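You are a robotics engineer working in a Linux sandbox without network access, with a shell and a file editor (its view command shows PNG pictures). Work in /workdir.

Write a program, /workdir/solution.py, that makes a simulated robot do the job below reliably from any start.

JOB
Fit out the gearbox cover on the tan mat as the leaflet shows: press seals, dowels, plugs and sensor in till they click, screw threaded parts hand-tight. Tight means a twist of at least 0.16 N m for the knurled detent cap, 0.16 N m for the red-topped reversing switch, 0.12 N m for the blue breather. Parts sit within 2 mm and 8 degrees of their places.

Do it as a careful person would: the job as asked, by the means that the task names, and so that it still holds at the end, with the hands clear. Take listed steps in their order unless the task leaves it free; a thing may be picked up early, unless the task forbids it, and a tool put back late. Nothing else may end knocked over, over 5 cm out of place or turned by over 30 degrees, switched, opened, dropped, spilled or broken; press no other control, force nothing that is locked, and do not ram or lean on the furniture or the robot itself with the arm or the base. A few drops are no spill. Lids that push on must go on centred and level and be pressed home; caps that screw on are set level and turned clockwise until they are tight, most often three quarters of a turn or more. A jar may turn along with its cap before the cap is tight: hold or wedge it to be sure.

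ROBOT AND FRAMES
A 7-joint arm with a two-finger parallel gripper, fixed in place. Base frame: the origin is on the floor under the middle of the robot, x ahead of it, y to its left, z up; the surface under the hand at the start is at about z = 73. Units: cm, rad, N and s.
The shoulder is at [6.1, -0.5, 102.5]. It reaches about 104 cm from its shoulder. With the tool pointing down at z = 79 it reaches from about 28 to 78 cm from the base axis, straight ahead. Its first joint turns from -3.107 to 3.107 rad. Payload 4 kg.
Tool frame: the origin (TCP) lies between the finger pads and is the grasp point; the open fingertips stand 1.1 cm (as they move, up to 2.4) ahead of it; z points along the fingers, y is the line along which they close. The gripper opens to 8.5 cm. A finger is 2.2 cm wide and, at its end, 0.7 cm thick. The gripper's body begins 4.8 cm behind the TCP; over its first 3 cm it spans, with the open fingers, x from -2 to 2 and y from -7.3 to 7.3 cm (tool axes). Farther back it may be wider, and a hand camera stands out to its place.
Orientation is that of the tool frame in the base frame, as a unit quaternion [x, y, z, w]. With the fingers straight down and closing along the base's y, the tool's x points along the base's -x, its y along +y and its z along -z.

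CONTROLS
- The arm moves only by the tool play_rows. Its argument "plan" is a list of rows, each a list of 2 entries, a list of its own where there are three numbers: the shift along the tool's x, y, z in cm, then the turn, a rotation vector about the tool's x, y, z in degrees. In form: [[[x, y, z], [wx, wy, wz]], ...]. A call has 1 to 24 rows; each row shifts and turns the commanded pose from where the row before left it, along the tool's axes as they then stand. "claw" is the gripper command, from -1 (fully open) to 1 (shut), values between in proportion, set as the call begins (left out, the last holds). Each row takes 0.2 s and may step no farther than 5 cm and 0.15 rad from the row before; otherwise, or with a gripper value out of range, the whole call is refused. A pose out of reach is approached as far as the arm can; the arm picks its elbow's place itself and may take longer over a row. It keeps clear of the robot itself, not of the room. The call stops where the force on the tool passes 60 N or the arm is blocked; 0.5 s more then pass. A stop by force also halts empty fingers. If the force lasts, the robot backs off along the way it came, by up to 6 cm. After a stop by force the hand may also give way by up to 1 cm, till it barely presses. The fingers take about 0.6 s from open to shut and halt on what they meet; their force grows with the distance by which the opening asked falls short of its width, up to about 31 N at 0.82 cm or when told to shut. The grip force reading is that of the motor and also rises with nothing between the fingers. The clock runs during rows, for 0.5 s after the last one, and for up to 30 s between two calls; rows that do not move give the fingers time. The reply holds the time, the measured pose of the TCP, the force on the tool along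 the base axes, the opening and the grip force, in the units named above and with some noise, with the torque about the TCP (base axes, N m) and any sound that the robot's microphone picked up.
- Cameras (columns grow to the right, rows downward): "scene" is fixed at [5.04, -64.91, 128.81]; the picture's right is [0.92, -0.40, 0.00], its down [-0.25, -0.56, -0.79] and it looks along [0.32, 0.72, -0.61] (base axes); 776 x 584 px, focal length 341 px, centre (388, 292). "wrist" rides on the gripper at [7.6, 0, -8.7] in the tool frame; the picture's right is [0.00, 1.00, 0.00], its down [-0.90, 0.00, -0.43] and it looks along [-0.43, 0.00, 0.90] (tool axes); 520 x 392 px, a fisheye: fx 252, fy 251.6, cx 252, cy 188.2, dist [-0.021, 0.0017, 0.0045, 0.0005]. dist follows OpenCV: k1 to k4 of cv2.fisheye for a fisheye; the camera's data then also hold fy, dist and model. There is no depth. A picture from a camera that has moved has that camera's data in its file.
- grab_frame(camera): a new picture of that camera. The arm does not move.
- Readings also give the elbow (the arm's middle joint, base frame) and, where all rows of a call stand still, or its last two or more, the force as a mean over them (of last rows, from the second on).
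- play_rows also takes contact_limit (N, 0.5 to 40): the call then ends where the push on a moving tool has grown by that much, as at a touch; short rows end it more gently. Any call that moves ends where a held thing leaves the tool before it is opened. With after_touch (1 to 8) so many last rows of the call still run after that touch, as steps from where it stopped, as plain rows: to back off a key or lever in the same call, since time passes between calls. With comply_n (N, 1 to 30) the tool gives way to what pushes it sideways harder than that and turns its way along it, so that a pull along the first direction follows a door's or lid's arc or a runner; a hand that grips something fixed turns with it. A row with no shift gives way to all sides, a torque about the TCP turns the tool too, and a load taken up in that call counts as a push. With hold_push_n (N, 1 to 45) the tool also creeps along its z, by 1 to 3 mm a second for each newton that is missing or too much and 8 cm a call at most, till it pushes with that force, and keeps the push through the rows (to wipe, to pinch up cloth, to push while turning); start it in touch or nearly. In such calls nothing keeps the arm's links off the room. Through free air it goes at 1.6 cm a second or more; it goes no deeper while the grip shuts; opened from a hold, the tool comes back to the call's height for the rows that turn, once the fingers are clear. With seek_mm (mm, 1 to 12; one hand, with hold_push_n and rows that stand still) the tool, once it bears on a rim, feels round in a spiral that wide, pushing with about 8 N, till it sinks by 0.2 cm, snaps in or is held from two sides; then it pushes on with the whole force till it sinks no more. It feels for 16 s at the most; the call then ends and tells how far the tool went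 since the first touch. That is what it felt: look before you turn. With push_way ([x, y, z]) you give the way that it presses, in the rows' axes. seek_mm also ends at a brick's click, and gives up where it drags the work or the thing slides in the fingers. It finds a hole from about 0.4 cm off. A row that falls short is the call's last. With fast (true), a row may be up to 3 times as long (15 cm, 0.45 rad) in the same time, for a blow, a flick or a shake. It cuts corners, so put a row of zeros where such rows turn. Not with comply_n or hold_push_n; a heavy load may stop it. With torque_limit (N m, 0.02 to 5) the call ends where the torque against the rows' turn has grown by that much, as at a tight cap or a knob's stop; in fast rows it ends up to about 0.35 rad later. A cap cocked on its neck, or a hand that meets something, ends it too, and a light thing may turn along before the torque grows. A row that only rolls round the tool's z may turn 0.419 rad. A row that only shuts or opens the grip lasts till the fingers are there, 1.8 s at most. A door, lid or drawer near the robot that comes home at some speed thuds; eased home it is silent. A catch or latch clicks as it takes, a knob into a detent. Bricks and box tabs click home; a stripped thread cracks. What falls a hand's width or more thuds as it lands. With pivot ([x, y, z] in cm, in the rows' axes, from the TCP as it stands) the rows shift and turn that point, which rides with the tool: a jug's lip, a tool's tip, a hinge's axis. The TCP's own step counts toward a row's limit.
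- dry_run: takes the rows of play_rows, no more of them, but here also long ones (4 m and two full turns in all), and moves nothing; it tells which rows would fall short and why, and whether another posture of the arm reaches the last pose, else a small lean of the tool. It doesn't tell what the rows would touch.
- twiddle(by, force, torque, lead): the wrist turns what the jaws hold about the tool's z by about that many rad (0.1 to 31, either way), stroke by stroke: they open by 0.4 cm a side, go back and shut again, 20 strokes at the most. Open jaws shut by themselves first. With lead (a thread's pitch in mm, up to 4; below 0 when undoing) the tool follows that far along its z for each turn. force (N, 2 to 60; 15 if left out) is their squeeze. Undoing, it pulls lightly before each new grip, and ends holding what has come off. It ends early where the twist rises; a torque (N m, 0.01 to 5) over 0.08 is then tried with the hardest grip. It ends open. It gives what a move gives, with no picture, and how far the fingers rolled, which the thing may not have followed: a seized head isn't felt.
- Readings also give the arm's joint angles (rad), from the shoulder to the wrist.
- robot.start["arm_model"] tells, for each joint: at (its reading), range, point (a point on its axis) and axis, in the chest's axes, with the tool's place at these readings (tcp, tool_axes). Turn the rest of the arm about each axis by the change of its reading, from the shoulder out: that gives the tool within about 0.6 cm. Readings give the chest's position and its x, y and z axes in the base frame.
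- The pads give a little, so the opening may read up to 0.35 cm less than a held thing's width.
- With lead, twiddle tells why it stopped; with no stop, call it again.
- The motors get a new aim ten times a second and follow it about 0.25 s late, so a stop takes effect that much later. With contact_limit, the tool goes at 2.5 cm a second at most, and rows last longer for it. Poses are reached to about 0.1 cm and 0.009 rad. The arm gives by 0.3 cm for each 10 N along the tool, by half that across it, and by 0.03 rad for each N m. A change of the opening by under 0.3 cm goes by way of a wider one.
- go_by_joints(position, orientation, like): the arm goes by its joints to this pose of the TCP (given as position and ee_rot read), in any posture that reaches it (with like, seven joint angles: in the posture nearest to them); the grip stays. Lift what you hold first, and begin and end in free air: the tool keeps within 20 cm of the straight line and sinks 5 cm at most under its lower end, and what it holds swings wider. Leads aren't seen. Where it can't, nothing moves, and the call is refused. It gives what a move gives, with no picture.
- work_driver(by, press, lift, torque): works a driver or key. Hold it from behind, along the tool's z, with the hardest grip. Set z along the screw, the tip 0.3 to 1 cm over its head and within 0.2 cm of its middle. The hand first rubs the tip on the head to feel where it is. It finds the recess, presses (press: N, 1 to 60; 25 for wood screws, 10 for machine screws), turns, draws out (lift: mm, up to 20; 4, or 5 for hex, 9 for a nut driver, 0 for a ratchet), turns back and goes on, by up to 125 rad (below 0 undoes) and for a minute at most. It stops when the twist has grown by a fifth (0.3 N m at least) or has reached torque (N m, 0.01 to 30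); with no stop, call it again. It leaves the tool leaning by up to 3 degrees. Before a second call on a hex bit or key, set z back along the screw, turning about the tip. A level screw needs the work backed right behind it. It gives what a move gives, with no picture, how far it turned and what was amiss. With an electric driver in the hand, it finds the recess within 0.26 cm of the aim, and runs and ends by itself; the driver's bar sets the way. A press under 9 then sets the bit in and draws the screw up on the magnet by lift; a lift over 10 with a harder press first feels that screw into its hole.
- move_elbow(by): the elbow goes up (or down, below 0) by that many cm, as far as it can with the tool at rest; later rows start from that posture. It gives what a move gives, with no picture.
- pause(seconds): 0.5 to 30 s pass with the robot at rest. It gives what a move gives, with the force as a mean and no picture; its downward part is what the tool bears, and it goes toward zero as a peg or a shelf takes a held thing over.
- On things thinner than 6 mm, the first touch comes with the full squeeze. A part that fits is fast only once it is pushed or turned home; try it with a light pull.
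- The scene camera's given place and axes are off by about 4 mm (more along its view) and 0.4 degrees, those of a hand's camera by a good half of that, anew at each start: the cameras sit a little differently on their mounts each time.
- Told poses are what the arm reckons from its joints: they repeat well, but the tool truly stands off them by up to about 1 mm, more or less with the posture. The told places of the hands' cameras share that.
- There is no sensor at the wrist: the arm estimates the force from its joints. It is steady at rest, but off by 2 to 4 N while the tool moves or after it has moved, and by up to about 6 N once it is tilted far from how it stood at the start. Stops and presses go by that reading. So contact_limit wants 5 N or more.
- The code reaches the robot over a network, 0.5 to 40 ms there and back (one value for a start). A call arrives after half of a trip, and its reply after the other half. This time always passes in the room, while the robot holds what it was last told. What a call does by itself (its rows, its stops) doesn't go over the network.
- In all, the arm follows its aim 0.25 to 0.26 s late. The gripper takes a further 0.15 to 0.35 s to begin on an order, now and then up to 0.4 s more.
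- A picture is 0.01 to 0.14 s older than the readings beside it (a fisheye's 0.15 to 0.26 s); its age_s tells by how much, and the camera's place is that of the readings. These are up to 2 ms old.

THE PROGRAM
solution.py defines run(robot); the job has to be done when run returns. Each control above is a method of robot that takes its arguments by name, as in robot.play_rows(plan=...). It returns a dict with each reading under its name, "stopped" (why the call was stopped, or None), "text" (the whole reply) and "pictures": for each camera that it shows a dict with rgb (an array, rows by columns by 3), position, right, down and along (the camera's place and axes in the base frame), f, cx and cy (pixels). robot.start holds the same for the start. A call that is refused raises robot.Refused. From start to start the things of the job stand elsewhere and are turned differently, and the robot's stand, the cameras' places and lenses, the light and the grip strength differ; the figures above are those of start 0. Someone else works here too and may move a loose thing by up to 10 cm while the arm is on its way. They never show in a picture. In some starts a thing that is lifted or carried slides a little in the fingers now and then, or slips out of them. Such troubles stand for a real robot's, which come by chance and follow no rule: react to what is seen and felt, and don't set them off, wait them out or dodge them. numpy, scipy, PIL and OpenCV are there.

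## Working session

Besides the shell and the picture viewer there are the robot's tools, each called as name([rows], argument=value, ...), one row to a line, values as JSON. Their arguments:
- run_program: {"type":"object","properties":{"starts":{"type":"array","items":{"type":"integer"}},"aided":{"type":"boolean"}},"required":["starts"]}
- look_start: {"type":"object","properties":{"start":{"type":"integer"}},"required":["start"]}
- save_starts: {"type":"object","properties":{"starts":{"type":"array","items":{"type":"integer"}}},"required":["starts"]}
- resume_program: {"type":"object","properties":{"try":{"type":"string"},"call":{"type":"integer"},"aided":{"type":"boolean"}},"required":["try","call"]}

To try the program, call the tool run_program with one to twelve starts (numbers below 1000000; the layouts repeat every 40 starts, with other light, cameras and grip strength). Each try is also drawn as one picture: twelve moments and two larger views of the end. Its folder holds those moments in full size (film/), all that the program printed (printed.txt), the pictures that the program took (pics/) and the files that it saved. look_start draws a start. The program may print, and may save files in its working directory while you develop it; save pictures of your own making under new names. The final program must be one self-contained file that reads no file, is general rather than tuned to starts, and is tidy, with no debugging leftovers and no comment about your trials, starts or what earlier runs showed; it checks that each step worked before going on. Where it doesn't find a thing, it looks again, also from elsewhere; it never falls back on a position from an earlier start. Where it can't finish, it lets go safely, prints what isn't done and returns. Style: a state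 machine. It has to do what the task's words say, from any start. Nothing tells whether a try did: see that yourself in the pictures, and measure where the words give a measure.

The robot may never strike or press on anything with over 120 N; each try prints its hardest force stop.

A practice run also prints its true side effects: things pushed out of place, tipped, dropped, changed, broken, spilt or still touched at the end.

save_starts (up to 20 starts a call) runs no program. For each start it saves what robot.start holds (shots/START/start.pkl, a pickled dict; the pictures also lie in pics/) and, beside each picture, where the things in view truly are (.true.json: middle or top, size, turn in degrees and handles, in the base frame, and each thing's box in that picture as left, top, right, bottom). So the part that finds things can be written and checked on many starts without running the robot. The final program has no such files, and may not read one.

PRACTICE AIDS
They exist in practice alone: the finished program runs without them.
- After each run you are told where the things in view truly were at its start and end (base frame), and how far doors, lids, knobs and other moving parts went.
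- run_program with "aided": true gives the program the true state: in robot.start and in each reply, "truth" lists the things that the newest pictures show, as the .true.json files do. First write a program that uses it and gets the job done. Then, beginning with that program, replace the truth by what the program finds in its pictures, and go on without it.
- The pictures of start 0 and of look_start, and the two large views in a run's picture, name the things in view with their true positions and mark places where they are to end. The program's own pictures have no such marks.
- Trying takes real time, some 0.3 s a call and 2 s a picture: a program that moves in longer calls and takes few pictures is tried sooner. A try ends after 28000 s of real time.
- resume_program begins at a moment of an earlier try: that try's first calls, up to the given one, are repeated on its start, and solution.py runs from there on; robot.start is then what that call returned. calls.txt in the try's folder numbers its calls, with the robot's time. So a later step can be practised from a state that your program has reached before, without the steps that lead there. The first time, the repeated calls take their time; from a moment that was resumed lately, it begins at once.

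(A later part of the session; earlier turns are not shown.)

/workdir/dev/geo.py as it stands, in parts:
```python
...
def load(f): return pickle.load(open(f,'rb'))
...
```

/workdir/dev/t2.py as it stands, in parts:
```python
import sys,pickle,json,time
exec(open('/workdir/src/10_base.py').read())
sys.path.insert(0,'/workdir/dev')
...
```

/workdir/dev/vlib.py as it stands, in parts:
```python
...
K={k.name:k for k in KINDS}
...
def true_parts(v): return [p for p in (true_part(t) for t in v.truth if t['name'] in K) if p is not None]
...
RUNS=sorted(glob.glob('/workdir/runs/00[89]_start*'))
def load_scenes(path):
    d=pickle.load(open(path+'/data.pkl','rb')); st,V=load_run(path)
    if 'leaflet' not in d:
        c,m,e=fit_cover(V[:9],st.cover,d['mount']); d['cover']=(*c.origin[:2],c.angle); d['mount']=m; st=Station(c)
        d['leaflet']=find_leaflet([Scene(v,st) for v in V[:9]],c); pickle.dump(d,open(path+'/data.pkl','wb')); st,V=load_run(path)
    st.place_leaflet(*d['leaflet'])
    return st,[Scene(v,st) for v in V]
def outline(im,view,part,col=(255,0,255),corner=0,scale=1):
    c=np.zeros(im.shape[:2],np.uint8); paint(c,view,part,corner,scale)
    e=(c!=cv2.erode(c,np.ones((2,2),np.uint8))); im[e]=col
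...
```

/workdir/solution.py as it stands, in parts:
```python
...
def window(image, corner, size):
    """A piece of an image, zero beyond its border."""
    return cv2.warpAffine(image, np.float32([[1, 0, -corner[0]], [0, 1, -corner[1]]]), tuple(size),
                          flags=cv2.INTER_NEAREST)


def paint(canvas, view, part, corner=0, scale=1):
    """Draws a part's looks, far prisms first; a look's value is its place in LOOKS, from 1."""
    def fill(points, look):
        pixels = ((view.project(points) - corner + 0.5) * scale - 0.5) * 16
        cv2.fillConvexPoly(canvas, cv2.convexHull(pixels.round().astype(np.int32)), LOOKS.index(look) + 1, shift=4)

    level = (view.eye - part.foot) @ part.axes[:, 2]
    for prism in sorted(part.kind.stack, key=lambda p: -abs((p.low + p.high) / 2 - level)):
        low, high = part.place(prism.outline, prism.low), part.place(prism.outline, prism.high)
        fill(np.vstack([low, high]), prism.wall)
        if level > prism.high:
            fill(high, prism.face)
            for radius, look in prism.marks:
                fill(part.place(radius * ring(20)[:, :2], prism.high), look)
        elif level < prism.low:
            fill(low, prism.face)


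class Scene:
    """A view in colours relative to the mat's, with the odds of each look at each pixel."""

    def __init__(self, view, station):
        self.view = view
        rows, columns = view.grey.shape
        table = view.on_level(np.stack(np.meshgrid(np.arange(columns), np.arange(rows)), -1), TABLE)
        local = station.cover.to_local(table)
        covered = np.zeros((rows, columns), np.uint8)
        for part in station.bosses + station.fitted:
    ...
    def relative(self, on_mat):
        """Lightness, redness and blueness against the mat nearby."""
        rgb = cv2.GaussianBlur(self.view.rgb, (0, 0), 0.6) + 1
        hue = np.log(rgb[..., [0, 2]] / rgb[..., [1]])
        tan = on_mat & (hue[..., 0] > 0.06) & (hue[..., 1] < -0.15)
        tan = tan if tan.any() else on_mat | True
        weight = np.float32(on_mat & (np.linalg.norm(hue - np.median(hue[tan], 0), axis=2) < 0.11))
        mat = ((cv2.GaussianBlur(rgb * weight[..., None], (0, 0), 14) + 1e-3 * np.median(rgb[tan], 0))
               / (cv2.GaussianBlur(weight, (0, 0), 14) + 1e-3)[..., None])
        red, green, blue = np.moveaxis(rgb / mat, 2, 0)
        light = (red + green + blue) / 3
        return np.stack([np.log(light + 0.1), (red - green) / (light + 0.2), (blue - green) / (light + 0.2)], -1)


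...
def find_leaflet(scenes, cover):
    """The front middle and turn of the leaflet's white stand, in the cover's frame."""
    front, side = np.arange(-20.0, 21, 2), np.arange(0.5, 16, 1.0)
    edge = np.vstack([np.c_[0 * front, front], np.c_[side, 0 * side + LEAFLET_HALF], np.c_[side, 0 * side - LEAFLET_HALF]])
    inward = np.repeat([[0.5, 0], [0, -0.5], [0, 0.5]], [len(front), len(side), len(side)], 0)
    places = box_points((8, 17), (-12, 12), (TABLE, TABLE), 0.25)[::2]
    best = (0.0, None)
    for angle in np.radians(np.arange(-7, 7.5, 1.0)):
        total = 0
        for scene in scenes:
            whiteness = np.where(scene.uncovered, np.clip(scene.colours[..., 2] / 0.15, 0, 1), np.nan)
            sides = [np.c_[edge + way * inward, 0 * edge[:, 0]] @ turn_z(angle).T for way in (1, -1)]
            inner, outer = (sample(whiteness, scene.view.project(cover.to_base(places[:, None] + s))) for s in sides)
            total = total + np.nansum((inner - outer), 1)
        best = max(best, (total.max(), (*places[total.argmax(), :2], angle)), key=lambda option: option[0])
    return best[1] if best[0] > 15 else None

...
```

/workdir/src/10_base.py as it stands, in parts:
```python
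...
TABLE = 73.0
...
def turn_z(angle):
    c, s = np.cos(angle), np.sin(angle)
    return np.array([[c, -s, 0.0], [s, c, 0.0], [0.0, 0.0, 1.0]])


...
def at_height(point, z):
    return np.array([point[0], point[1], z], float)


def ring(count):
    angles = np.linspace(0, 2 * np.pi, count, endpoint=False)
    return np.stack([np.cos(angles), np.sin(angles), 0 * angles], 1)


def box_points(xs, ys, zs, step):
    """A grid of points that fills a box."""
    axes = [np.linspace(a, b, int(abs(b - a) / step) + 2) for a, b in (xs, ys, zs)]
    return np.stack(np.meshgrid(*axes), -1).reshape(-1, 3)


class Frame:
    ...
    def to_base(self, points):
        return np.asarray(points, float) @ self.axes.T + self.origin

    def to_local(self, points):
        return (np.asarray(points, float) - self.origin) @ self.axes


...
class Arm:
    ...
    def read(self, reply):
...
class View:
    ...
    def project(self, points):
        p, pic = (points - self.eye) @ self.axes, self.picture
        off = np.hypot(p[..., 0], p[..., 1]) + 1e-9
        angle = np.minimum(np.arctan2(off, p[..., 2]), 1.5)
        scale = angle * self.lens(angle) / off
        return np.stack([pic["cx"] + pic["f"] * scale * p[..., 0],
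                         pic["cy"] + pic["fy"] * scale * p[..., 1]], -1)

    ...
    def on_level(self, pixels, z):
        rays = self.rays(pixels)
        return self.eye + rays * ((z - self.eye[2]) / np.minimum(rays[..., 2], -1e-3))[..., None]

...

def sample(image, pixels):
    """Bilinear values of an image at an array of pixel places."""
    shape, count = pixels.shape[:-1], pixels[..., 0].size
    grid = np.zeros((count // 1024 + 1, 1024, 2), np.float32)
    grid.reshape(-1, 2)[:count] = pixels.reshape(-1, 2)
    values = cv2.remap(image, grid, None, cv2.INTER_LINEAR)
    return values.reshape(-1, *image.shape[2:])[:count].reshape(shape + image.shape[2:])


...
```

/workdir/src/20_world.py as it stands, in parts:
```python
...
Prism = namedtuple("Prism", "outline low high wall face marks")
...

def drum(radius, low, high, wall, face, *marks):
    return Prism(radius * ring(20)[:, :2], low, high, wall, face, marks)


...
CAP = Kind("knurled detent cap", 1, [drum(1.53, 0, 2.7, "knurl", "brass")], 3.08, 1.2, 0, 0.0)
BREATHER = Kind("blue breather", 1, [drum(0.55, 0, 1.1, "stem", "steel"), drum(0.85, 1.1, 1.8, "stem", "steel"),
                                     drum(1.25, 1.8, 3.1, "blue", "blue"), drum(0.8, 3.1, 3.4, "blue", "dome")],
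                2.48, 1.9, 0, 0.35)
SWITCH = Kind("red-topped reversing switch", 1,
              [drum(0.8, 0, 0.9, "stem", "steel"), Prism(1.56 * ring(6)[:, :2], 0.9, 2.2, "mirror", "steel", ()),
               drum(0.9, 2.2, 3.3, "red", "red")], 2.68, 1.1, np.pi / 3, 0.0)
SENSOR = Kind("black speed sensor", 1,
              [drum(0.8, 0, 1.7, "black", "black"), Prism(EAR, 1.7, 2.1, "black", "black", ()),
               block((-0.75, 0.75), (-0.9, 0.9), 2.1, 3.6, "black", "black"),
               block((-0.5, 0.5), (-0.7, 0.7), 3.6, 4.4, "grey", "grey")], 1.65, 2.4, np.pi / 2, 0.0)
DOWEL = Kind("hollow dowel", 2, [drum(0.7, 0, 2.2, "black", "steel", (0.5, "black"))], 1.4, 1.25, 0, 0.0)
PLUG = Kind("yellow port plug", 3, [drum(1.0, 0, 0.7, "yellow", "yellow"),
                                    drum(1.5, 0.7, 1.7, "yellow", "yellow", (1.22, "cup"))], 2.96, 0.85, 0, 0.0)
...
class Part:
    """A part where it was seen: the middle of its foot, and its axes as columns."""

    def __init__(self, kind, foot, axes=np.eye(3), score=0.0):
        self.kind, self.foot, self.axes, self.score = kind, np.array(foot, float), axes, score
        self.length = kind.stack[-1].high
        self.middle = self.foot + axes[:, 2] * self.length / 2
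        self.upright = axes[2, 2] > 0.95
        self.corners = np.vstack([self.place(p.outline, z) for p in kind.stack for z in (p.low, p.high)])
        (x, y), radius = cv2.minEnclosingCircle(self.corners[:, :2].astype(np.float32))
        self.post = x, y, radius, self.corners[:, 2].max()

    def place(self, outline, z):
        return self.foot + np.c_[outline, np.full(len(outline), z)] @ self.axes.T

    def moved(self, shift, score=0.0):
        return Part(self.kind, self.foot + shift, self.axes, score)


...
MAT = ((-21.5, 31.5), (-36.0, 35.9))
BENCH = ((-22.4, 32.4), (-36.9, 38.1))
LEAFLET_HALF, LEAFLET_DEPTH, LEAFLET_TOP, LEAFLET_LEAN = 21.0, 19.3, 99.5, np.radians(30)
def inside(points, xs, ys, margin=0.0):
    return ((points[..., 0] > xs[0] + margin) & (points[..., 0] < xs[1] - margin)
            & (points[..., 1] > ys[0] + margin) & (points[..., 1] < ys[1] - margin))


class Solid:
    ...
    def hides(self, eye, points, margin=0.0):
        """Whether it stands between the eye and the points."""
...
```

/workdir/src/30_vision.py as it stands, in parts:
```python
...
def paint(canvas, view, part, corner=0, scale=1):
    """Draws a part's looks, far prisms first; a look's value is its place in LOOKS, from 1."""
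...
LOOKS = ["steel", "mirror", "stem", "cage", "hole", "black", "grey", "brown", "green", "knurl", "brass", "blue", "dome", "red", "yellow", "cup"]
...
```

View /tmp/a.png

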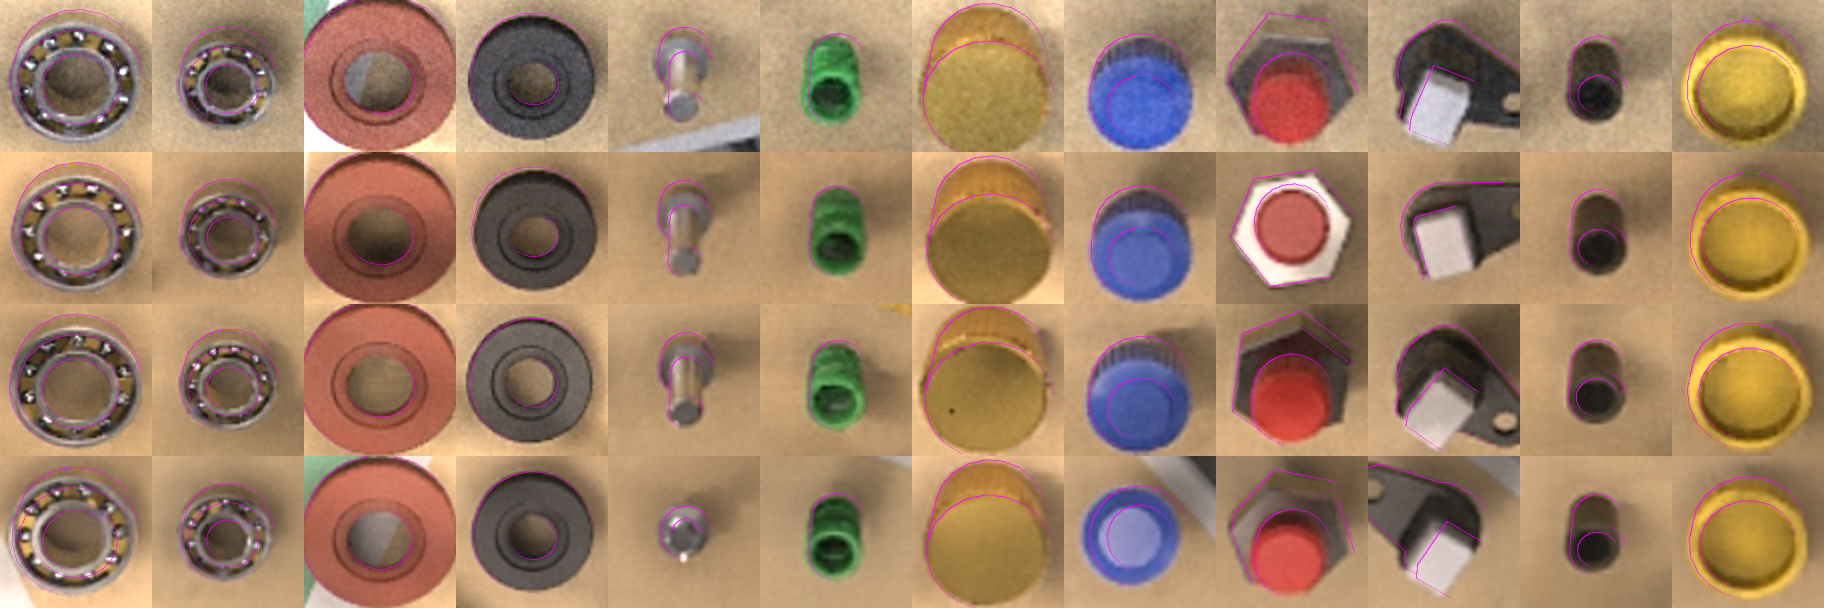

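```bash
cd /workdir && cat > dev/samples.py <<'E'
exec(open('/workdir/dev/vlib.py').read())
from collections import defaultdict
rng=np.random.default_rng(0); out=defaultdict(list)
def take(name,c,m,n):
    x=c[m]
    if len(x): out[name].append(x[rng.choice(len(x),min(n,len(x)),replace=False)])
for r in RUNS:
    st,SS=load_scenes(r)
    for S in SS[1:]:
        v=S.view; H,W=v.grey.shape
        P=true_parts(v); odd=[t for t in v.truth if t['name'] in K and t['tilt']>12]
        lab=np.zeros((H,W),np.uint8)
        for p in sorted(P,key=lambda p:-np.linalg.norm(p.middle-v.eye)): paint(lab,v,p)
        near=cv2.dilate((lab>0).astype(np.uint8),np.ones((3,3),np.uint8))>0
        close=cv2.dilate((lab>0).astype(np.uint8),np.ones((21,21),np.uint8))>0
        for t in odd:
            u=v.project(np.array(t['centre'])); m=np.zeros((H,W),np.uint8); cv2.circle(m,tuple(u.astype(int)),35,1,-1); near|=m>0
        for p in P:
            ray=p.middle-v.eye; d=np.linalg.norm(ray)
            if d>34 or -ray[2]/d<0.72: continue
            one=np.zeros((H,W),np.uint8); paint(one,v,p)
            for i in np.unique(one)[1:]:
                take(LOOKS[i-1],S.colours,(one==i)&(lab==i)&S.open,40)
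                take(p.kind.name+':'+LOOKS[i-1],S.colours,(one==i)&(lab==i)&S.open,40)
        G=S.grounds
        only=G['mat']&~G['bench']&S.open&~near
        take('mat',S.colours,only,150); take('mat',S.colours,only&close,250)
        take('bench',S.colours,G['bench']&~G['mat']&~G['beyond']&S.open&~near,60)
        tb=st.cover.to_local(v.on_level(np.stack(np.meshgrid(np.arange(W),np.arange(H)),-1),TABLE))
        take('beyond',S.colours,G['beyond']&~G['bench']&S.open&~near&inside(tb,*BENCH,-2.5),100)
        take('fixture',S.colours,(v.free>0)&~S.uncovered&~near,200)
pickle.dump({k:np.vstack(x) for k,x in out.items()},open('/workdir/dev/samples.pkl','wb'))
E
time python3 dev/samples.py && cat > /tmp/a.py <<'E'
import pickle,numpy as np,cv2
S=pickle.load(open('/workdir/dev/samples.pkl','rb'))
ims=[]
for k in sorted(S,key=lambda k:(':' in k,k.split(':')[-1])):
    if ':' in k and sum(j.endswith(':'+k.split(':')[1]) for j in S)<2: continue
    x=S[k]; row=[]
    for (i,j,ri,rj) in ((0,2,(-2.2,1.2),(-1.3,1.7)),(1,2,(-1,1.4),(-1.3,1.7))):
        h=np.histogram2d(x[:,j],x[:,i],(110,110),(rj,ri))[0][::-1]; m=np.histogram2d(S['mat'][:,j],S['mat'][:,i],(110,110),(rj,ri))[0][::-1]
        h=np.log1p(h*20000/len(x)); m=np.log1p(m*20000/len(S['mat'])); row.append(np.dstack([h*45,h*45,m*30+20]))
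    im=np.clip(np.hstack(row),0,255).astype(np.uint8).copy(); cv2.putText(im,k[-26:],(2,11),0,0.4,(255,255,255)); im[:,-1]=90; im[-1]=90; ims.append(im)
ims+=[ims[0]*0]*(-len(ims)%7)
cv2.imwrite('/tmp/a.png',np.vstack([np.hstack(ims[i:i+7]) for i in range(0,len(ims),7)]))
E
python3 /tmp/a.py
```

```text
real	1m3.545s
user	1m1.335s
sys	0m1.091s
```

View /tmp/a.png

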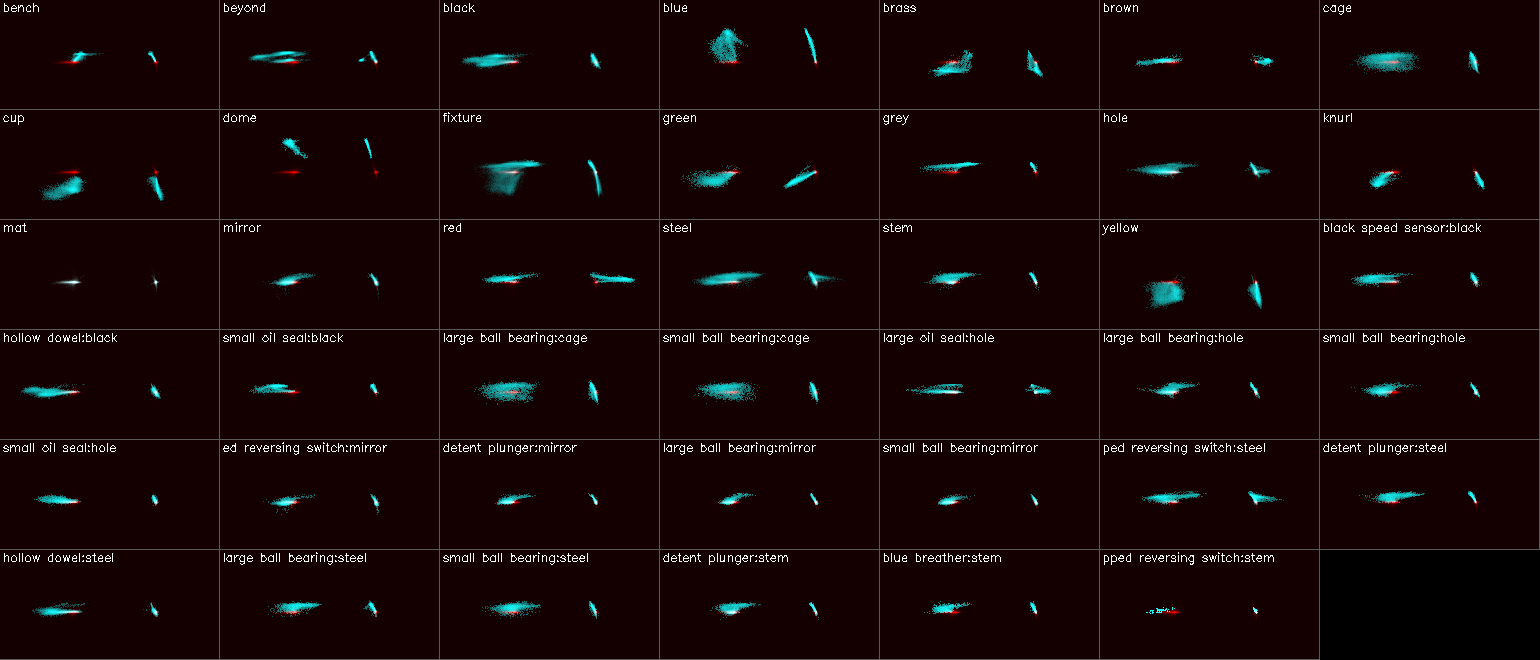

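```bash
cd /workdir && python3 - <<'E'
w=open('src/20_world.py').read()
w=w.replace('drum(0.8, 3.1, 3.4, "blue", "dome")','drum(0.8, 3.1, 3.4, "blue", "blue")').replace('drum(0.7, 0, 2.2, "black", "steel", (0.5, "black"))','drum(0.7, 0, 2.2, "black", "black")')
open('src/20_world.py','w').write(w)
E
cat > src/30_vision.py <<'E'


# ---------------------------------------------------------------- seeing parts

# Each surface's colour against the mat's, as two clouds: the first one's share, then for
# each the mean and the spread of lightness, redness and blueness.
COLOURS = {
}
LOOKS = ["hole", "steel", "mirror", "stem", "cage", "black", "grey", "brown", "green", "knurl", "brass",
         "blue", "red", "yellow", "cup"]
EDGE_WEIGHT = 6.0


def window(image, corner, size):
    """A piece of an image, zero beyond its border."""
    return cv2.warpAffine(image, np.float32([[1, 0, -corner[0]], [0, 1, -corner[1]]]), tuple(size),
                          flags=cv2.INTER_NEAREST)


def paint(canvas, view, part, corner=0, scale=1):
    """Draws a part's looks, far prisms first; a look's value is its place in LOOKS, from 1."""
    def fill(points, look):
        pixels = ((view.project(points) - corner + 0.5) * scale - 0.5) * 16
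        cv2.fillConvexPoly(canvas, cv2.convexHull(pixels.round().astype(np.int32)), LOOKS.index(look) + 1, shift=4)

    level = (view.eye - part.foot) @ part.axes[:, 2]
    for prism in sorted(part.kind.stack, key=lambda p: -abs((p.low + p.high) / 2 - level)):
        low, high = part.place(prism.outline, prism.low), part.place(prism.outline, prism.high)
        fill(np.vstack([low, high]), prism.wall)
        if level > prism.high:
            fill(high, prism.face)
            for radius, look in prism.marks:
                fill(part.place(radius * CIRCLE, prism.high), look)
        elif level < prism.low:
            fill(low, prism.face)


def edges(layers, soften):
    """The layers' edges as vectors at twice their angle, so that the sign of a step doesn't count."""
    slopes = [cv2.Sobel(layer, -1, 1, 0, scale=0.125) + 1j * cv2.Sobel(layer, -1, 0, 1, scale=0.125)
              for layer in layers]
    doubled = sum(slope * slope for slope in slopes)
    doubled = doubled / (np.sqrt(abs(doubled)) + 1e-6) / (np.sqrt(abs(doubled)) * soften + 1)
    return np.dstack([doubled.real, doubled.imag]).astype(np.float32)


class Scene:
    """A view in colours relative to the mat's, with the odds of each look at each pixel."""

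    def __init__(self, view, station):
        self.view, self.known = view, {}
        rows, columns = view.grey.shape
        table = view.on_level(np.stack(np.meshgrid(np.arange(columns), np.arange(rows)), -1), TABLE)
        local = station.cover.to_local(table)
        covered = np.zeros((rows, columns), np.uint8)
        for part in station.bosses + station.fitted:
            paint(covered, view, part)
        covered = cv2.dilate(covered, np.ones((5, 5), np.uint8)) > 0
        for solid in station.fixtures:
            covered |= solid.hides(view.eye, table, 0.15)
        self.uncovered = (view.free > 0) & ~covered
        self.usable = (view.free > 0) & ~station.leaflet.hides(view.eye, table, 0.3)
        self.open = self.uncovered & self.usable
        self.colours = self.relative(self.uncovered & inside(local, *MAT, 0.5))
        self.grounds = {"mat": inside(local, *MAT, -0.3) & ~covered,
                        "bench": ~inside(local, *MAT, 0.3) & inside(local, *BENCH, -0.4) & ~covered,
                        "beyond": ~inside(local, *BENCH, 0.4) & ~covered, "fixture": covered}
        self.ground = np.max([np.where(where, self.likelihood(name), -99) for name, where in self.grounds.items()], 0)
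        light, red, blue = np.moveaxis(self.colours, 2, 0)
        self.edges = edges([light, 2 * red, 2 * blue], 5.0) * self.open[..., None]

    def relative(self, on_mat):
        """Lightness, redness and blueness against the mat nearby."""
        rgb = cv2.GaussianBlur(self.view.rgb, (0, 0), 0.6) + 1
        hue = np.log(rgb[..., [0, 2]] / rgb[..., [1]])
        tan = on_mat & (hue[..., 0] > 0.06) & (hue[..., 1] < -0.15)
        tan = tan if tan.any() else on_mat | True
        weight = np.float32(on_mat & (np.linalg.norm(hue - np.median(hue[tan], 0), axis=2) < 0.11))
        mat = ((cv2.GaussianBlur(rgb * weight[..., None], (0, 0), 14) + 1e-3 * np.median(rgb[tan], 0))
               / (cv2.GaussianBlur(weight, (0, 0), 14) + 1e-3)[..., None])
        red, green, blue = np.moveaxis(rgb / mat, 2, 0)
        light = (red + green + blue) / 3
        return np.stack([np.log(light + 0.1), (red - green + (blue - green) / 3) / (light + 0.2),
                         (blue - green) / (light + 0.2)], -1)

    def likelihood(self, name):
        share, *clouds = COLOURS.get(name, (0.5, *[0, 0, 0, 1, 1, 1] * 2))
        total = 0
        for weight, (mean, spread) in zip((share, 1 - share), np.float32(clouds).reshape(2, 2, 3)):
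            off = np.square((self.colours - mean) / spread).sum(-1)
            total = total + weight / spread.prod() * (1 + off / 7) ** -5
        return np.log(total + 1e-2)

    def odds(self, look):
        """Log odds of a look against the ground; before a fixture only a telling colour counts."""
        if look not in self.known:
            odds = np.clip(self.likelihood(look) - self.ground, -3, 3)
            self.known[look] = np.float32(np.where(self.open, odds, 2 * np.maximum(odds - 2, 0) * self.usable))
        return self.known[look]

    def shows(self, point, steepness=0.6):
        ray, (column, row) = point - self.view.eye, self.view.project(point)
        return -ray[2] > steepness * np.linalg.norm(ray) and -20 < column < 540 and -20 < row < 330

    def match(self, part, shifts):
        """For the part at each of the shifts: how well it fits, and the pixels that it would show."""
        view = self.view
        pixels = view.project(part.corners)
        corner = np.floor(pixels.min(0)).astype(int) - 2
        size = np.ceil(pixels.max(0)).astype(int) + 3 - corner
        canvas = np.zeros(3 * size[::-1], np.uint8)
        paint(canvas, view, part, corner, 3)
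        layers = {value: cv2.resize(np.float32(canvas == value), tuple(size), interpolation=cv2.INTER_AREA)
                  for value in np.flatnonzero(np.bincount(canvas.ravel()))}
        moves = view.project(part.middle + shifts) - view.project(part.middle)
        low = np.floor(moves.min(0)).astype(int) - 2
        span = np.ceil(moves.max(0)).astype(int) + 2 - low

        def correlate(image, layer):
            return cv2.matchTemplate(window(image, corner + low, size + span), layer, cv2.TM_CCORR)

        fit = EDGE_WEIGHT * correlate(self.edges, edges(layers.values(), 0.0))
        fit += sum(correlate(self.odds(LOOKS[value - 1]), layer) for value, layer in layers.items() if value > 1)
        shown = correlate(np.float32(self.open), 1 - layers[0])
        return sample(np.dstack([fit, shown]), moves - low, cv2.INTER_CUBIC).T


def find_leaflet(scenes, cover):
    """The front middle and turn of the leaflet's white stand, in the cover's frame."""
    front, side = np.arange(-20.0, 21, 2), np.arange(0.5, 16, 1.0)
    edge = np.vstack([np.c_[0 * front, front], np.c_[side, 0 * side + LEAFLET_HALF], np.c_[side, 0 * side - LEAFLET_HALF]])
    inward = np.repeat([[0.5, 0], [0, -0.5], [0, 0.5]], [len(front), len(side), len(side)], 0)
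    places = box_points((8, 17), (-12, 12), (TABLE, TABLE), 0.25)[::2]
    best = (0.0, None)
    for angle in np.radians(np.arange(-7, 7.5, 1.0)):
        total = 0
        for scene in scenes:
            whiteness = np.where(scene.uncovered, np.clip(scene.colours[..., 2] / 0.15, 0, 1), np.nan)
            sides = [np.c_[edge + way * inward, 0 * edge[:, 0]] @ turn_z(angle).T for way in (1, -1)]
            inner, outer = (sample(whiteness, scene.view.project(cover.to_base(places[:, None] + s))) for s in sides)
            total = total + np.nansum(inner - outer, 1)
        best = max(best, (total.max(), (*places[total.argmax(), :2], angle)), key=lambda option: option[0])
    return best[1] if best[0] > 15 else None
E
python3 - <<'E'
s=open('/workdir/src/10_base.py').read()
s=s.replace('''def sample(image, pixels):
    """Bilinear values of an image at an array of pixel places."""''','''def sample(image, pixels, method=cv2.INTER_LINEAR):
    """Interpolated values of an image at an array of pixel places."""''').replace("cv2.remap(image, grid, None, cv2.INTER_LINEAR)","cv2.remap(image, grid, None, method)")
open('/workdir/src/10_base.py','w').write(s)
w=open('/workdir/src/20_world.py').read()
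w=w.replace('''def drum(radius''','''CIRCLE = ring(20)[:, :2]


def drum(radius''').replace("Prism(radius * ring(20)[:, :2], low","Prism(radius * CIRCLE, low").replace('rest")\n\n\nCIRCLE','rest")\nCIRCLE')
open('/workdir/src/20_world.py','w').write(w)
E
cat > dev/learn.py <<'E'
import pickle,numpy as np,re
S=pickle.load(open('/workdir/dev/samples.pkl','rb')); rng=np.random.default_rng(0)
names=["mat","bench","beyond","fixture","steel","mirror","stem","cage","black","grey","brown","green","knurl","brass","blue","red","yellow","cup"]
lines=[]
for n in names:
    x=S[n]; x=x[rng.choice(len(x),min(len(x),20000),replace=False)]; best=None
    for trial in range(6):
        j=trial%3; r=np.c_[x[:,j]>np.quantile(x[:,j],(0.5,0.25)[trial//3])].astype(float); r=np.c_[r,1-r]; u=np.ones_like(r)
        for it in range(40):
            w=r.mean(0); m=np.array([(r[:,k]*u[:,k])@x/(r[:,k]*u[:,k]).sum() for k in range(2)])
            s=np.sqrt(np.array([(r[:,k]*u[:,k])@(x-m[k])**2/r[:,k].sum() for k in range(2)])+np.array([.03,.012,.015])**2)
            d=(((x[:,None]-m)/s)**2).sum(-1); p=w/s.prod(1)*(1+d/7)**-5; ll=np.log(p.sum(1)+1e-2).mean(); r=p/p.sum(1,keepdims=True); u=10/(7+d)
        if best is None or ll>best[0]: best=(ll,w,m,s)
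    ll,w,m,s=best
    vals=[w[0],*m[0],*s[0],*m[1],*s[1]]
    lines.append('    "%s": (%s),'%(n,', '.join(('%.2f'%v).replace('-0.00','0.00') for v in vals))); print(lines[-1],round(ll,2))
f='/workdir/src/30_vision.py'; t=open(f).read()
t=re.sub(r'COLOURS = \{\n.*?\}\n',lambda m:'COLOURS = {\n'+'\n'.join(lines)+'\n}\n',t,count=1,flags=re.S); open(f,'w').write(t)
E
python3 dev/samples.py && python3 dev/learn.py && sed -i 's/COLOURS.get(name, (0.5, \*\[0, 0, 0, 1, 1, 1\] \* 2))/COLOURS[name]/' src/30_vision.py
```

```text
    "mat": (0.04, -0.12, 0.00, 0.00, 0.10, 0.01, 0.02, 0.10, 0.00, 0.00, 0.05, 0.01, 0.02), 10.41
    "bench": (0.33, 0.18, -0.01, 0.10, 0.06, 0.01, 0.04, 0.30, -0.02, 0.22, 0.06, 0.02, 0.02), 8.99
    "beyond": (0.72, -0.26, -0.01, 0.22, 0.31, 0.02, 0.07, -0.07, -0.29, 0.06, 0.06, 0.02, 0.02), 6.6
    "fixture": (0.63, 0.34, -0.03, 0.21, 0.32, 0.02, 0.04, -0.14, -0.03, -0.08, 0.22, 0.03, 0.19), 5.57
    "steel": (0.12, -0.32, 0.10, 0.13, 0.18, 0.08, 0.04, 0.08, -0.01, 0.14, 0.26, 0.02, 0.06), 6.03
    "mirror": (0.08, 0.16, -0.01, 0.14, 0.17, 0.02, 0.04, -0.11, 0.00, 0.00, 0.11, 0.02, 0.04), 8.1
    "stem": (0.28, 0.16, -0.02, 0.18, 0.23, 0.02, 0.03, -0.07, 0.00, 0.05, 0.16, 0.02, 0.06), 7.05
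    "cage": (0.80, -0.16, -0.02, 0.11, 0.30, 0.02, 0.08, -0.02, -0.04, -0.09, 0.30, 0.03, 0.07), 5.71
    "black": (0.27, -0.44, -0.01, 0.16, 0.16, 0.02, 0.03, -0.53, -0.01, 0.02, 0.35, 0.02, 0.05), 6.26
    "grey": (0.37, -0.02, -0.01, 0.17, 0.27, 0.02, 0.04, 0.49, -0.02, 0.23, 0.13, 0.01, 0.02), 7.82
    "brown": (0.79, -0.21, 0.28, 0.06, 0.11, 0.03, 0.02, -0.48, 0.17, 0.01, 0.33, 0.08, 0.04), 7.2
    "green": (0.29, -0.17, -0.18, -0.07, 0.19, 0.09, 0.05, -0.55, -0.53, -0.24, 0.21, 0.10, 0.06), 4.38
    "knurl": (0.72, -0.38, 0.02, -0.28, 0.09, 0.02, 0.06, -0.15, 0.01, -0.07, 0.11, 0.02, 0.05), 7.12
    "brass": (0.19, 0.46, -0.10, 0.05, 0.11, 0.04, 0.14, -0.12, -0.05, -0.22, 0.17, 0.02, 0.05), 6.11
    "blue": (0.66, -0.06, 0.07, 0.76, 0.10, 0.02, 0.08, -0.17, 0.05, 0.36, 0.24, 0.03, 0.17), 6.17
    "red": (0.55, -0.14, 0.67, 0.09, 0.13, 0.07, 0.03, -0.18, 0.35, 0.10, 0.30, 0.15, 0.04), 5.05
    "yellow": (0.31, -0.17, -0.03, -0.17, 0.20, 0.02, 0.09, 0.02, -0.10, -0.37, 0.20, 0.03, 0.10), 5.3
    "cup": (0.25, 0.12, -0.08, -0.28, 0.10, 0.02, 0.07, -0.04, -0.11, -0.47, 0.20, 0.02, 0.07), 6.13
```

```bash
cd /workdir && sed -i 's/np.array(\[.03,.012,.015\])/np.array([.03,.015,.015])/' dev/learn.py && python3 dev/learn.py >/dev/null && cat > src/35_search.py <<'E'


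def level_grid(reach, step):
    values = np.arange(-reach, reach + step / 2, step)
    return np.stack(np.meshgrid(values, values, [0.0]), -1).reshape(-1, 3)


def resting(kind, point, axes):
    """A part with these axes that rests on the level of the point, its middle above it."""
    part = Part(kind, np.zeros(3), axes)
    return part.moved(point - at_height(part.middle, part.corners[:, 2].min()))


def stances(kind, upright):
    """The axes with which a part can rest: standing, or else lying and on its head."""
    if upright:
        return [turn_z(a) for a in np.radians(np.arange(0, {SENSOR: 360, SWITCH: 60}.get(kind, 1), 30))]
    if kind.width > 2 * kind.stack[-1].high:
        return []
    rolls = (-np.pi / 2, np.pi / 2) if kind is SENSOR else (np.pi / 6,)
    even = len(kind.stack) == 1 and kind is not CAP
    lying = [Rotation.from_euler("ZYZ", [a, np.pi / 2 - kind.rest, roll]).as_matrix()
             for a in np.radians(np.arange(0, 180 if even else 360, 22.5)) for roll in rolls]
    return lying + [axes @ np.diag([1, -1, -1]) for axes in stances(kind, True) if kind in (BREATHER, SWITCH, PLUG)]


def best_shift(scenes, part, shifts, taken=()):
    """The part at the best of the shifts, clear of the parts already placed."""
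    fit, shown = sum(scene.match(part, shifts) for scene in scenes)
    for other in taken:
        apart = np.linalg.norm((part.middle + shifts - other.middle)[:, :2], axis=1)
        fit[apart < (part.girth + other.girth) * 0.9] = -1e6
    best = fit.argmax()
    return part.moved(shifts[best], float(fit[best]), float(shown[best]))


def refine(scenes, part, reach=0.6):
    """Fits a part's place closely, and its turn about the vertical where that shows."""
    part = best_shift(scenes, part, level_grid(reach, 0.1))
    if part.kind.flats or abs(part.axes[2, 2]) < 0.95:
        for step in np.radians([16, 8, 4, 2]):
            turned = [Part(part.kind, part.middle + turn_z(a) @ (part.foot - part.middle), turn_z(a) @ part.axes)
                      for a in (-step, 0, step)]
            part = max((best_shift(scenes, p, level_grid(0.4, 0.05)) for p in turned), key=lambda p: p.score)
    return best_shift(scenes, part, level_grid(0.16, 0.02))


def candidates(scenes, kind, places, upright, taken=()):
    """The best match of the kind round each of the places."""
    found = []
    for place in places:
        near = [scene for scene in scenes if scene.shows(place)]
        tries = [best_shift(near, resting(kind, place, axes), level_grid(3.2, 0.16), taken)
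                 for axes in (stances(kind, upright) if near else [])]
        found += sorted(tries, key=lambda part: -part.score)[:1]
    return found
E
python3 - <<'E'
w=open('/workdir/src/20_world.py').read()
w=w.replace('''axes=np.eye(3), score=0.0):
        self.kind, self.foot, self.axes, self.score = kind, np.array(foot, float), axes, score
''','''axes=np.eye(3), score=0.0, shown=0.0):
        self.kind, self.foot, self.axes = kind, np.array(foot, float), axes
        self.score, self.shown = score, shown
        self.girth = max(abs(prism.outline[:, 1]).max() for prism in kind.stack)
''').replace('''    def moved(self, shift, score=0.0):
        return Part(self.kind, self.foot + shift, self.axes, score)''','''    def moved(self, shift, score=0.0, shown=0.0):
        return Part(self.kind, self.foot + shift, self.axes, score, shown)''')
open('/workdir/src/20_world.py','w').write(w)
E
cat > dev/ev_near.py <<'E'
exec(open('/workdir/dev/vlib.py').read())
from collections import defaultdict
cv2.setNumThreads(1)
import os
if not os.path.exists('/tmp/near.pkl'): pass
W=[float(a) for a in sys.argv[1:]] or [EDGE_WEIGHT]
R=defaultdict(list)
for r in RUNS:
    st,SS=load_scenes(r)
    for S in SS[9:]:
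        v=S.view; k=K[v.tag[5:]]; P=[p for p in true_parts(v) if p.kind is k]
        if not P: continue
        p=min(P,key=lambda p:np.linalg.norm(p.foot-v.tool[0]))
        if np.linalg.norm((p.foot-v.tool[0])[:2])>6: continue
        for w in W:
            EDGE_WEIGHT=w
            q=refine([S],p.moved(np.array([0.23,-0.17,0])),1.0)
            e=(q.foot-p.foot); h=np.arctan2(v.tool[1][1,0],v.tool[1][0,0]); e=turn_z(-h)@e
            R[w,k.name].append((e[0],e[1],np.degrees(np.arctan2((q.axes@p.axes.T)[1,0],(q.axes@p.axes.T)[0,0])),q.score/max(q.shown,1),q.shown,int(r.split('start')[1])))
for (w,n),x in sorted(R.items()):
    x=np.array(x); i=np.hypot(x[:,0],x[:,1]).argmax()
    print(w,'%-28s'%n,len(x),'mean',x[:,:3].mean(0).round(2),'sd',x[:,:3].std(0).round(2),'worst',x[i,:2].round(2),int(x[i,5]),'q min/med',x[:,3].min().round(2),np.median(x[:,3]).round(2),'px',int(x[:,4].min()))
E
time python3 dev/ev_near.py 0 6 30
```

```text
0.0 black speed sensor           16 mean [-0.02  0.    0.25] sd [0.09 0.09 1.71] worst [-0.23 -0.02] 13 q min/med 2.38 2.83 px 1125
0.0 blue breather                13 mean [-0.07 -0.    0.  ] sd [0.07 0.11 0.  ] worst [-0.02  0.27] 0 q min/med 3.0 3.02 px 0
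0.0 detent plunger               14 mean [-0.01 -0.   -0.  ] sd [0.05 0.07 0.  ] worst [-0.03 -0.13] 19 q min/med 2.35 2.64 px 249
0.0 green detent spring          16 mean [-0.02  0.02 -0.  ] sd [0.06 0.08 0.  ] worst [-0.08  0.17] 17 q min/med 2.97 3.0 px 486
0.0 hollow dowel                 32 mean [-0.01  0.   -0.  ] sd [0.08 0.08 0.  ] worst [ 0.17 -0.09] 4 q min/med 2.32 2.6 px 310
0.0 knurled detent cap           16 mean [ 0.04 -0.01  0.  ] sd [0.06 0.08 0.  ] worst [0.15 0.11] 12 q min/med 2.75 2.89 px 1603
0.0 large ball bearing           15 mean [-0.02  0.   -0.  ] sd [0.06 0.09 0.  ] worst [0.05 0.18] 0 q min/med 1.04 2.11 px 3301
0.0 large oil seal               15 mean [-0.01 -0.01  0.  ] sd [0.05 0.1  0.  ] worst [-0.12 -0.12] 1 q min/med 2.43 2.51 px 4678
0.0 red-topped reversing switch  16 mean [ 0.03 -0.01 -0.12] sd [0.07 0.07 1.32] worst [ 0.06 -0.16] 28 q min/med 2.62 2.79 px 1061
0.0 small ball bearing           16 mean [-0.02  0.   -0.  ] sd [0.07 0.08 0.  ] worst [ 0.13 -0.14] 4 q min/med 1.75 2.12 px 1734
0.0 small oil seal               16 mean [ 0.01  0.   -0.  ] sd [0.08 0.07 0.  ] worst [ 0.2  -0.11] 4 q min/med 2.57 2.58 px 2895
0.0 yellow port plug             47 mean [-0.05 -0.01  0.  ] sd [0.07 0.09 0.  ] worst [-0.07 -0.23] 2 q min/med 2.99 3.01 px 1213
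6.0 black speed sensor           16 mean [-0.02  0.    0.12] sd [0.09 0.09 1.49] worst [-0.23 -0.02] 13 q min/med 2.47 2.95 px 1136
6.0 blue breather                13 mean [-0.07  0.01  0.  ] sd [0.07 0.1  0.  ] worst [-0.02  0.27] 0 q min/med 3.1 3.12 px 0
6.0 detent plunger               14 mean [-0.01  0.   -0.  ] sd [0.06 0.08 0.  ] worst [-0.09  0.2 ] 7 q min/med 2.44 2.77 px 249
6.0 green detent spring          16 mean [-0.02  0.02 -0.  ] sd [0.06 0.08 0.  ] worst [-0.08  0.17] 17 q min/med 3.13 3.16 px 486
6.0 hollow dowel                 32 mean [-0.01  0.01 -0.  ] sd [0.07 0.07 0.  ] worst [ 0.17 -0.09] 4 q min/med 2.44 2.72 px 310
6.0 knurled detent cap           16 mean [ 0.04 -0.    0.  ] sd [0.06 0.08 0.  ] worst [0.15 0.11] 12 q min/med 2.81 2.95 px 1603
6.0 large ball bearing           15 mean [-0.01  0.   -0.  ] sd [0.06 0.08 0.  ] worst [0.07 0.18] 0 q min/med 1.14 2.21 px 3301
6.0 large oil seal               15 mean [-0.01 -0.01  0.  ] sd [0.05 0.1  0.  ] worst [-0.14 -0.11] 1 q min/med 2.5 2.57 px 4678
6.0 red-topped reversing switch  16 mean [ 0.02 -0.01 -0.12] sd [0.06 0.08 1.49] worst [ 0.06 -0.16] 28 q min/med 2.73 2.89 px 1061
6.0 small ball bearing           16 mean [-0.02  0.   -0.  ] sd [0.07 0.08 0.  ] worst [ 0.13 -0.14] 4 q min/med 1.85 2.23 px 1734
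6.0 small oil seal               16 mean [ 0.  0. -0.] sd [0.08 0.08 0.  ] worst [ 0.2  -0.11] 4 q min/med 2.63 2.65 px 2895
6.0 yellow port plug             47 mean [-0.06 -0.    0.  ] sd [0.07 0.08 0.  ] worst [-0.23 -0.  ] 6 q min/med 3.11 3.14 px 1213
30.0 black speed sensor           16 mean [-0.03  0.01 -0.  ] sd [0.08 0.08 1.41] worst [0.04 0.21] 0 q min/med 2.87 3.34 px 1087
30.0 blue breather                13 mean [-0.07  0.    0.  ] sd [0.07 0.08 0.  ] worst [-0.2   0.04] 6 q min/med 3.49 3.53 px 0
30.0 detent plunger               14 mean [-0.01  0.01 -0.  ] sd [0.07 0.07 0.  ] worst [-0.07  0.18] 7 q min/med 2.84 3.26 px 252
30.0 green detent spring          16 mean [-0.02  0.02 -0.  ] sd [0.06 0.08 0.  ] worst [-0.05  0.18] 17 q min/med 3.73 3.81 px 486
30.0 hollow dowel                 32 mean [-0.01  0.01 -0.  ] sd [0.08 0.08 0.  ] worst [ 0.17 -0.09] 4 q min/med 2.89 3.22 px 310
30.0 knurled detent cap           16 mean [ 0.03 -0.01  0.  ] sd [0.06 0.08 0.  ] worst [ 0.09 -0.15] 4 q min/med 3.05 3.2 px 1603
30.0 large ball bearing           15 mean [ 0.01  0.01 -0.  ] sd [0.06 0.08 0.  ] worst [0.09 0.17] 0 q min/med 1.55 2.64 px 3312
30.0 large oil seal               15 mean [-0.01 -0.01  0.  ] sd [0.05 0.1  0.  ] worst [-0.14 -0.11] 1 q min/med 2.72 2.8 px 4678
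30.0 red-topped reversing switch  16 mean [ 0.02 -0.    0.  ] sd [0.06 0.07 1.58] worst [ 0.05 -0.15] 28 q min/med 3.16 3.31 px 1056
30.0 small ball bearing           16 mean [-0.02  0.01 -0.  ] sd [0.07 0.08 0.  ] worst [ 0.15 -0.12] 4 q min/med 2.22 2.74 px 1739
30.0 small oil seal               16 mean [ 0.    0.01 -0.  ] sd [0.08 0.07 0.  ] worst [ 0.2  -0.11] 4 q min/med 2.89 2.91 px 2895
30.0 yellow port plug             47 mean [-0.06 -0.01  0.  ] sd [0.06 0.08 0.  ] worst [-0.21 -0.01] 6 q min/med 3.6 3.66 px 1208
real	1m10.868s
user	1m9.778s
sys	0m0.586s
```

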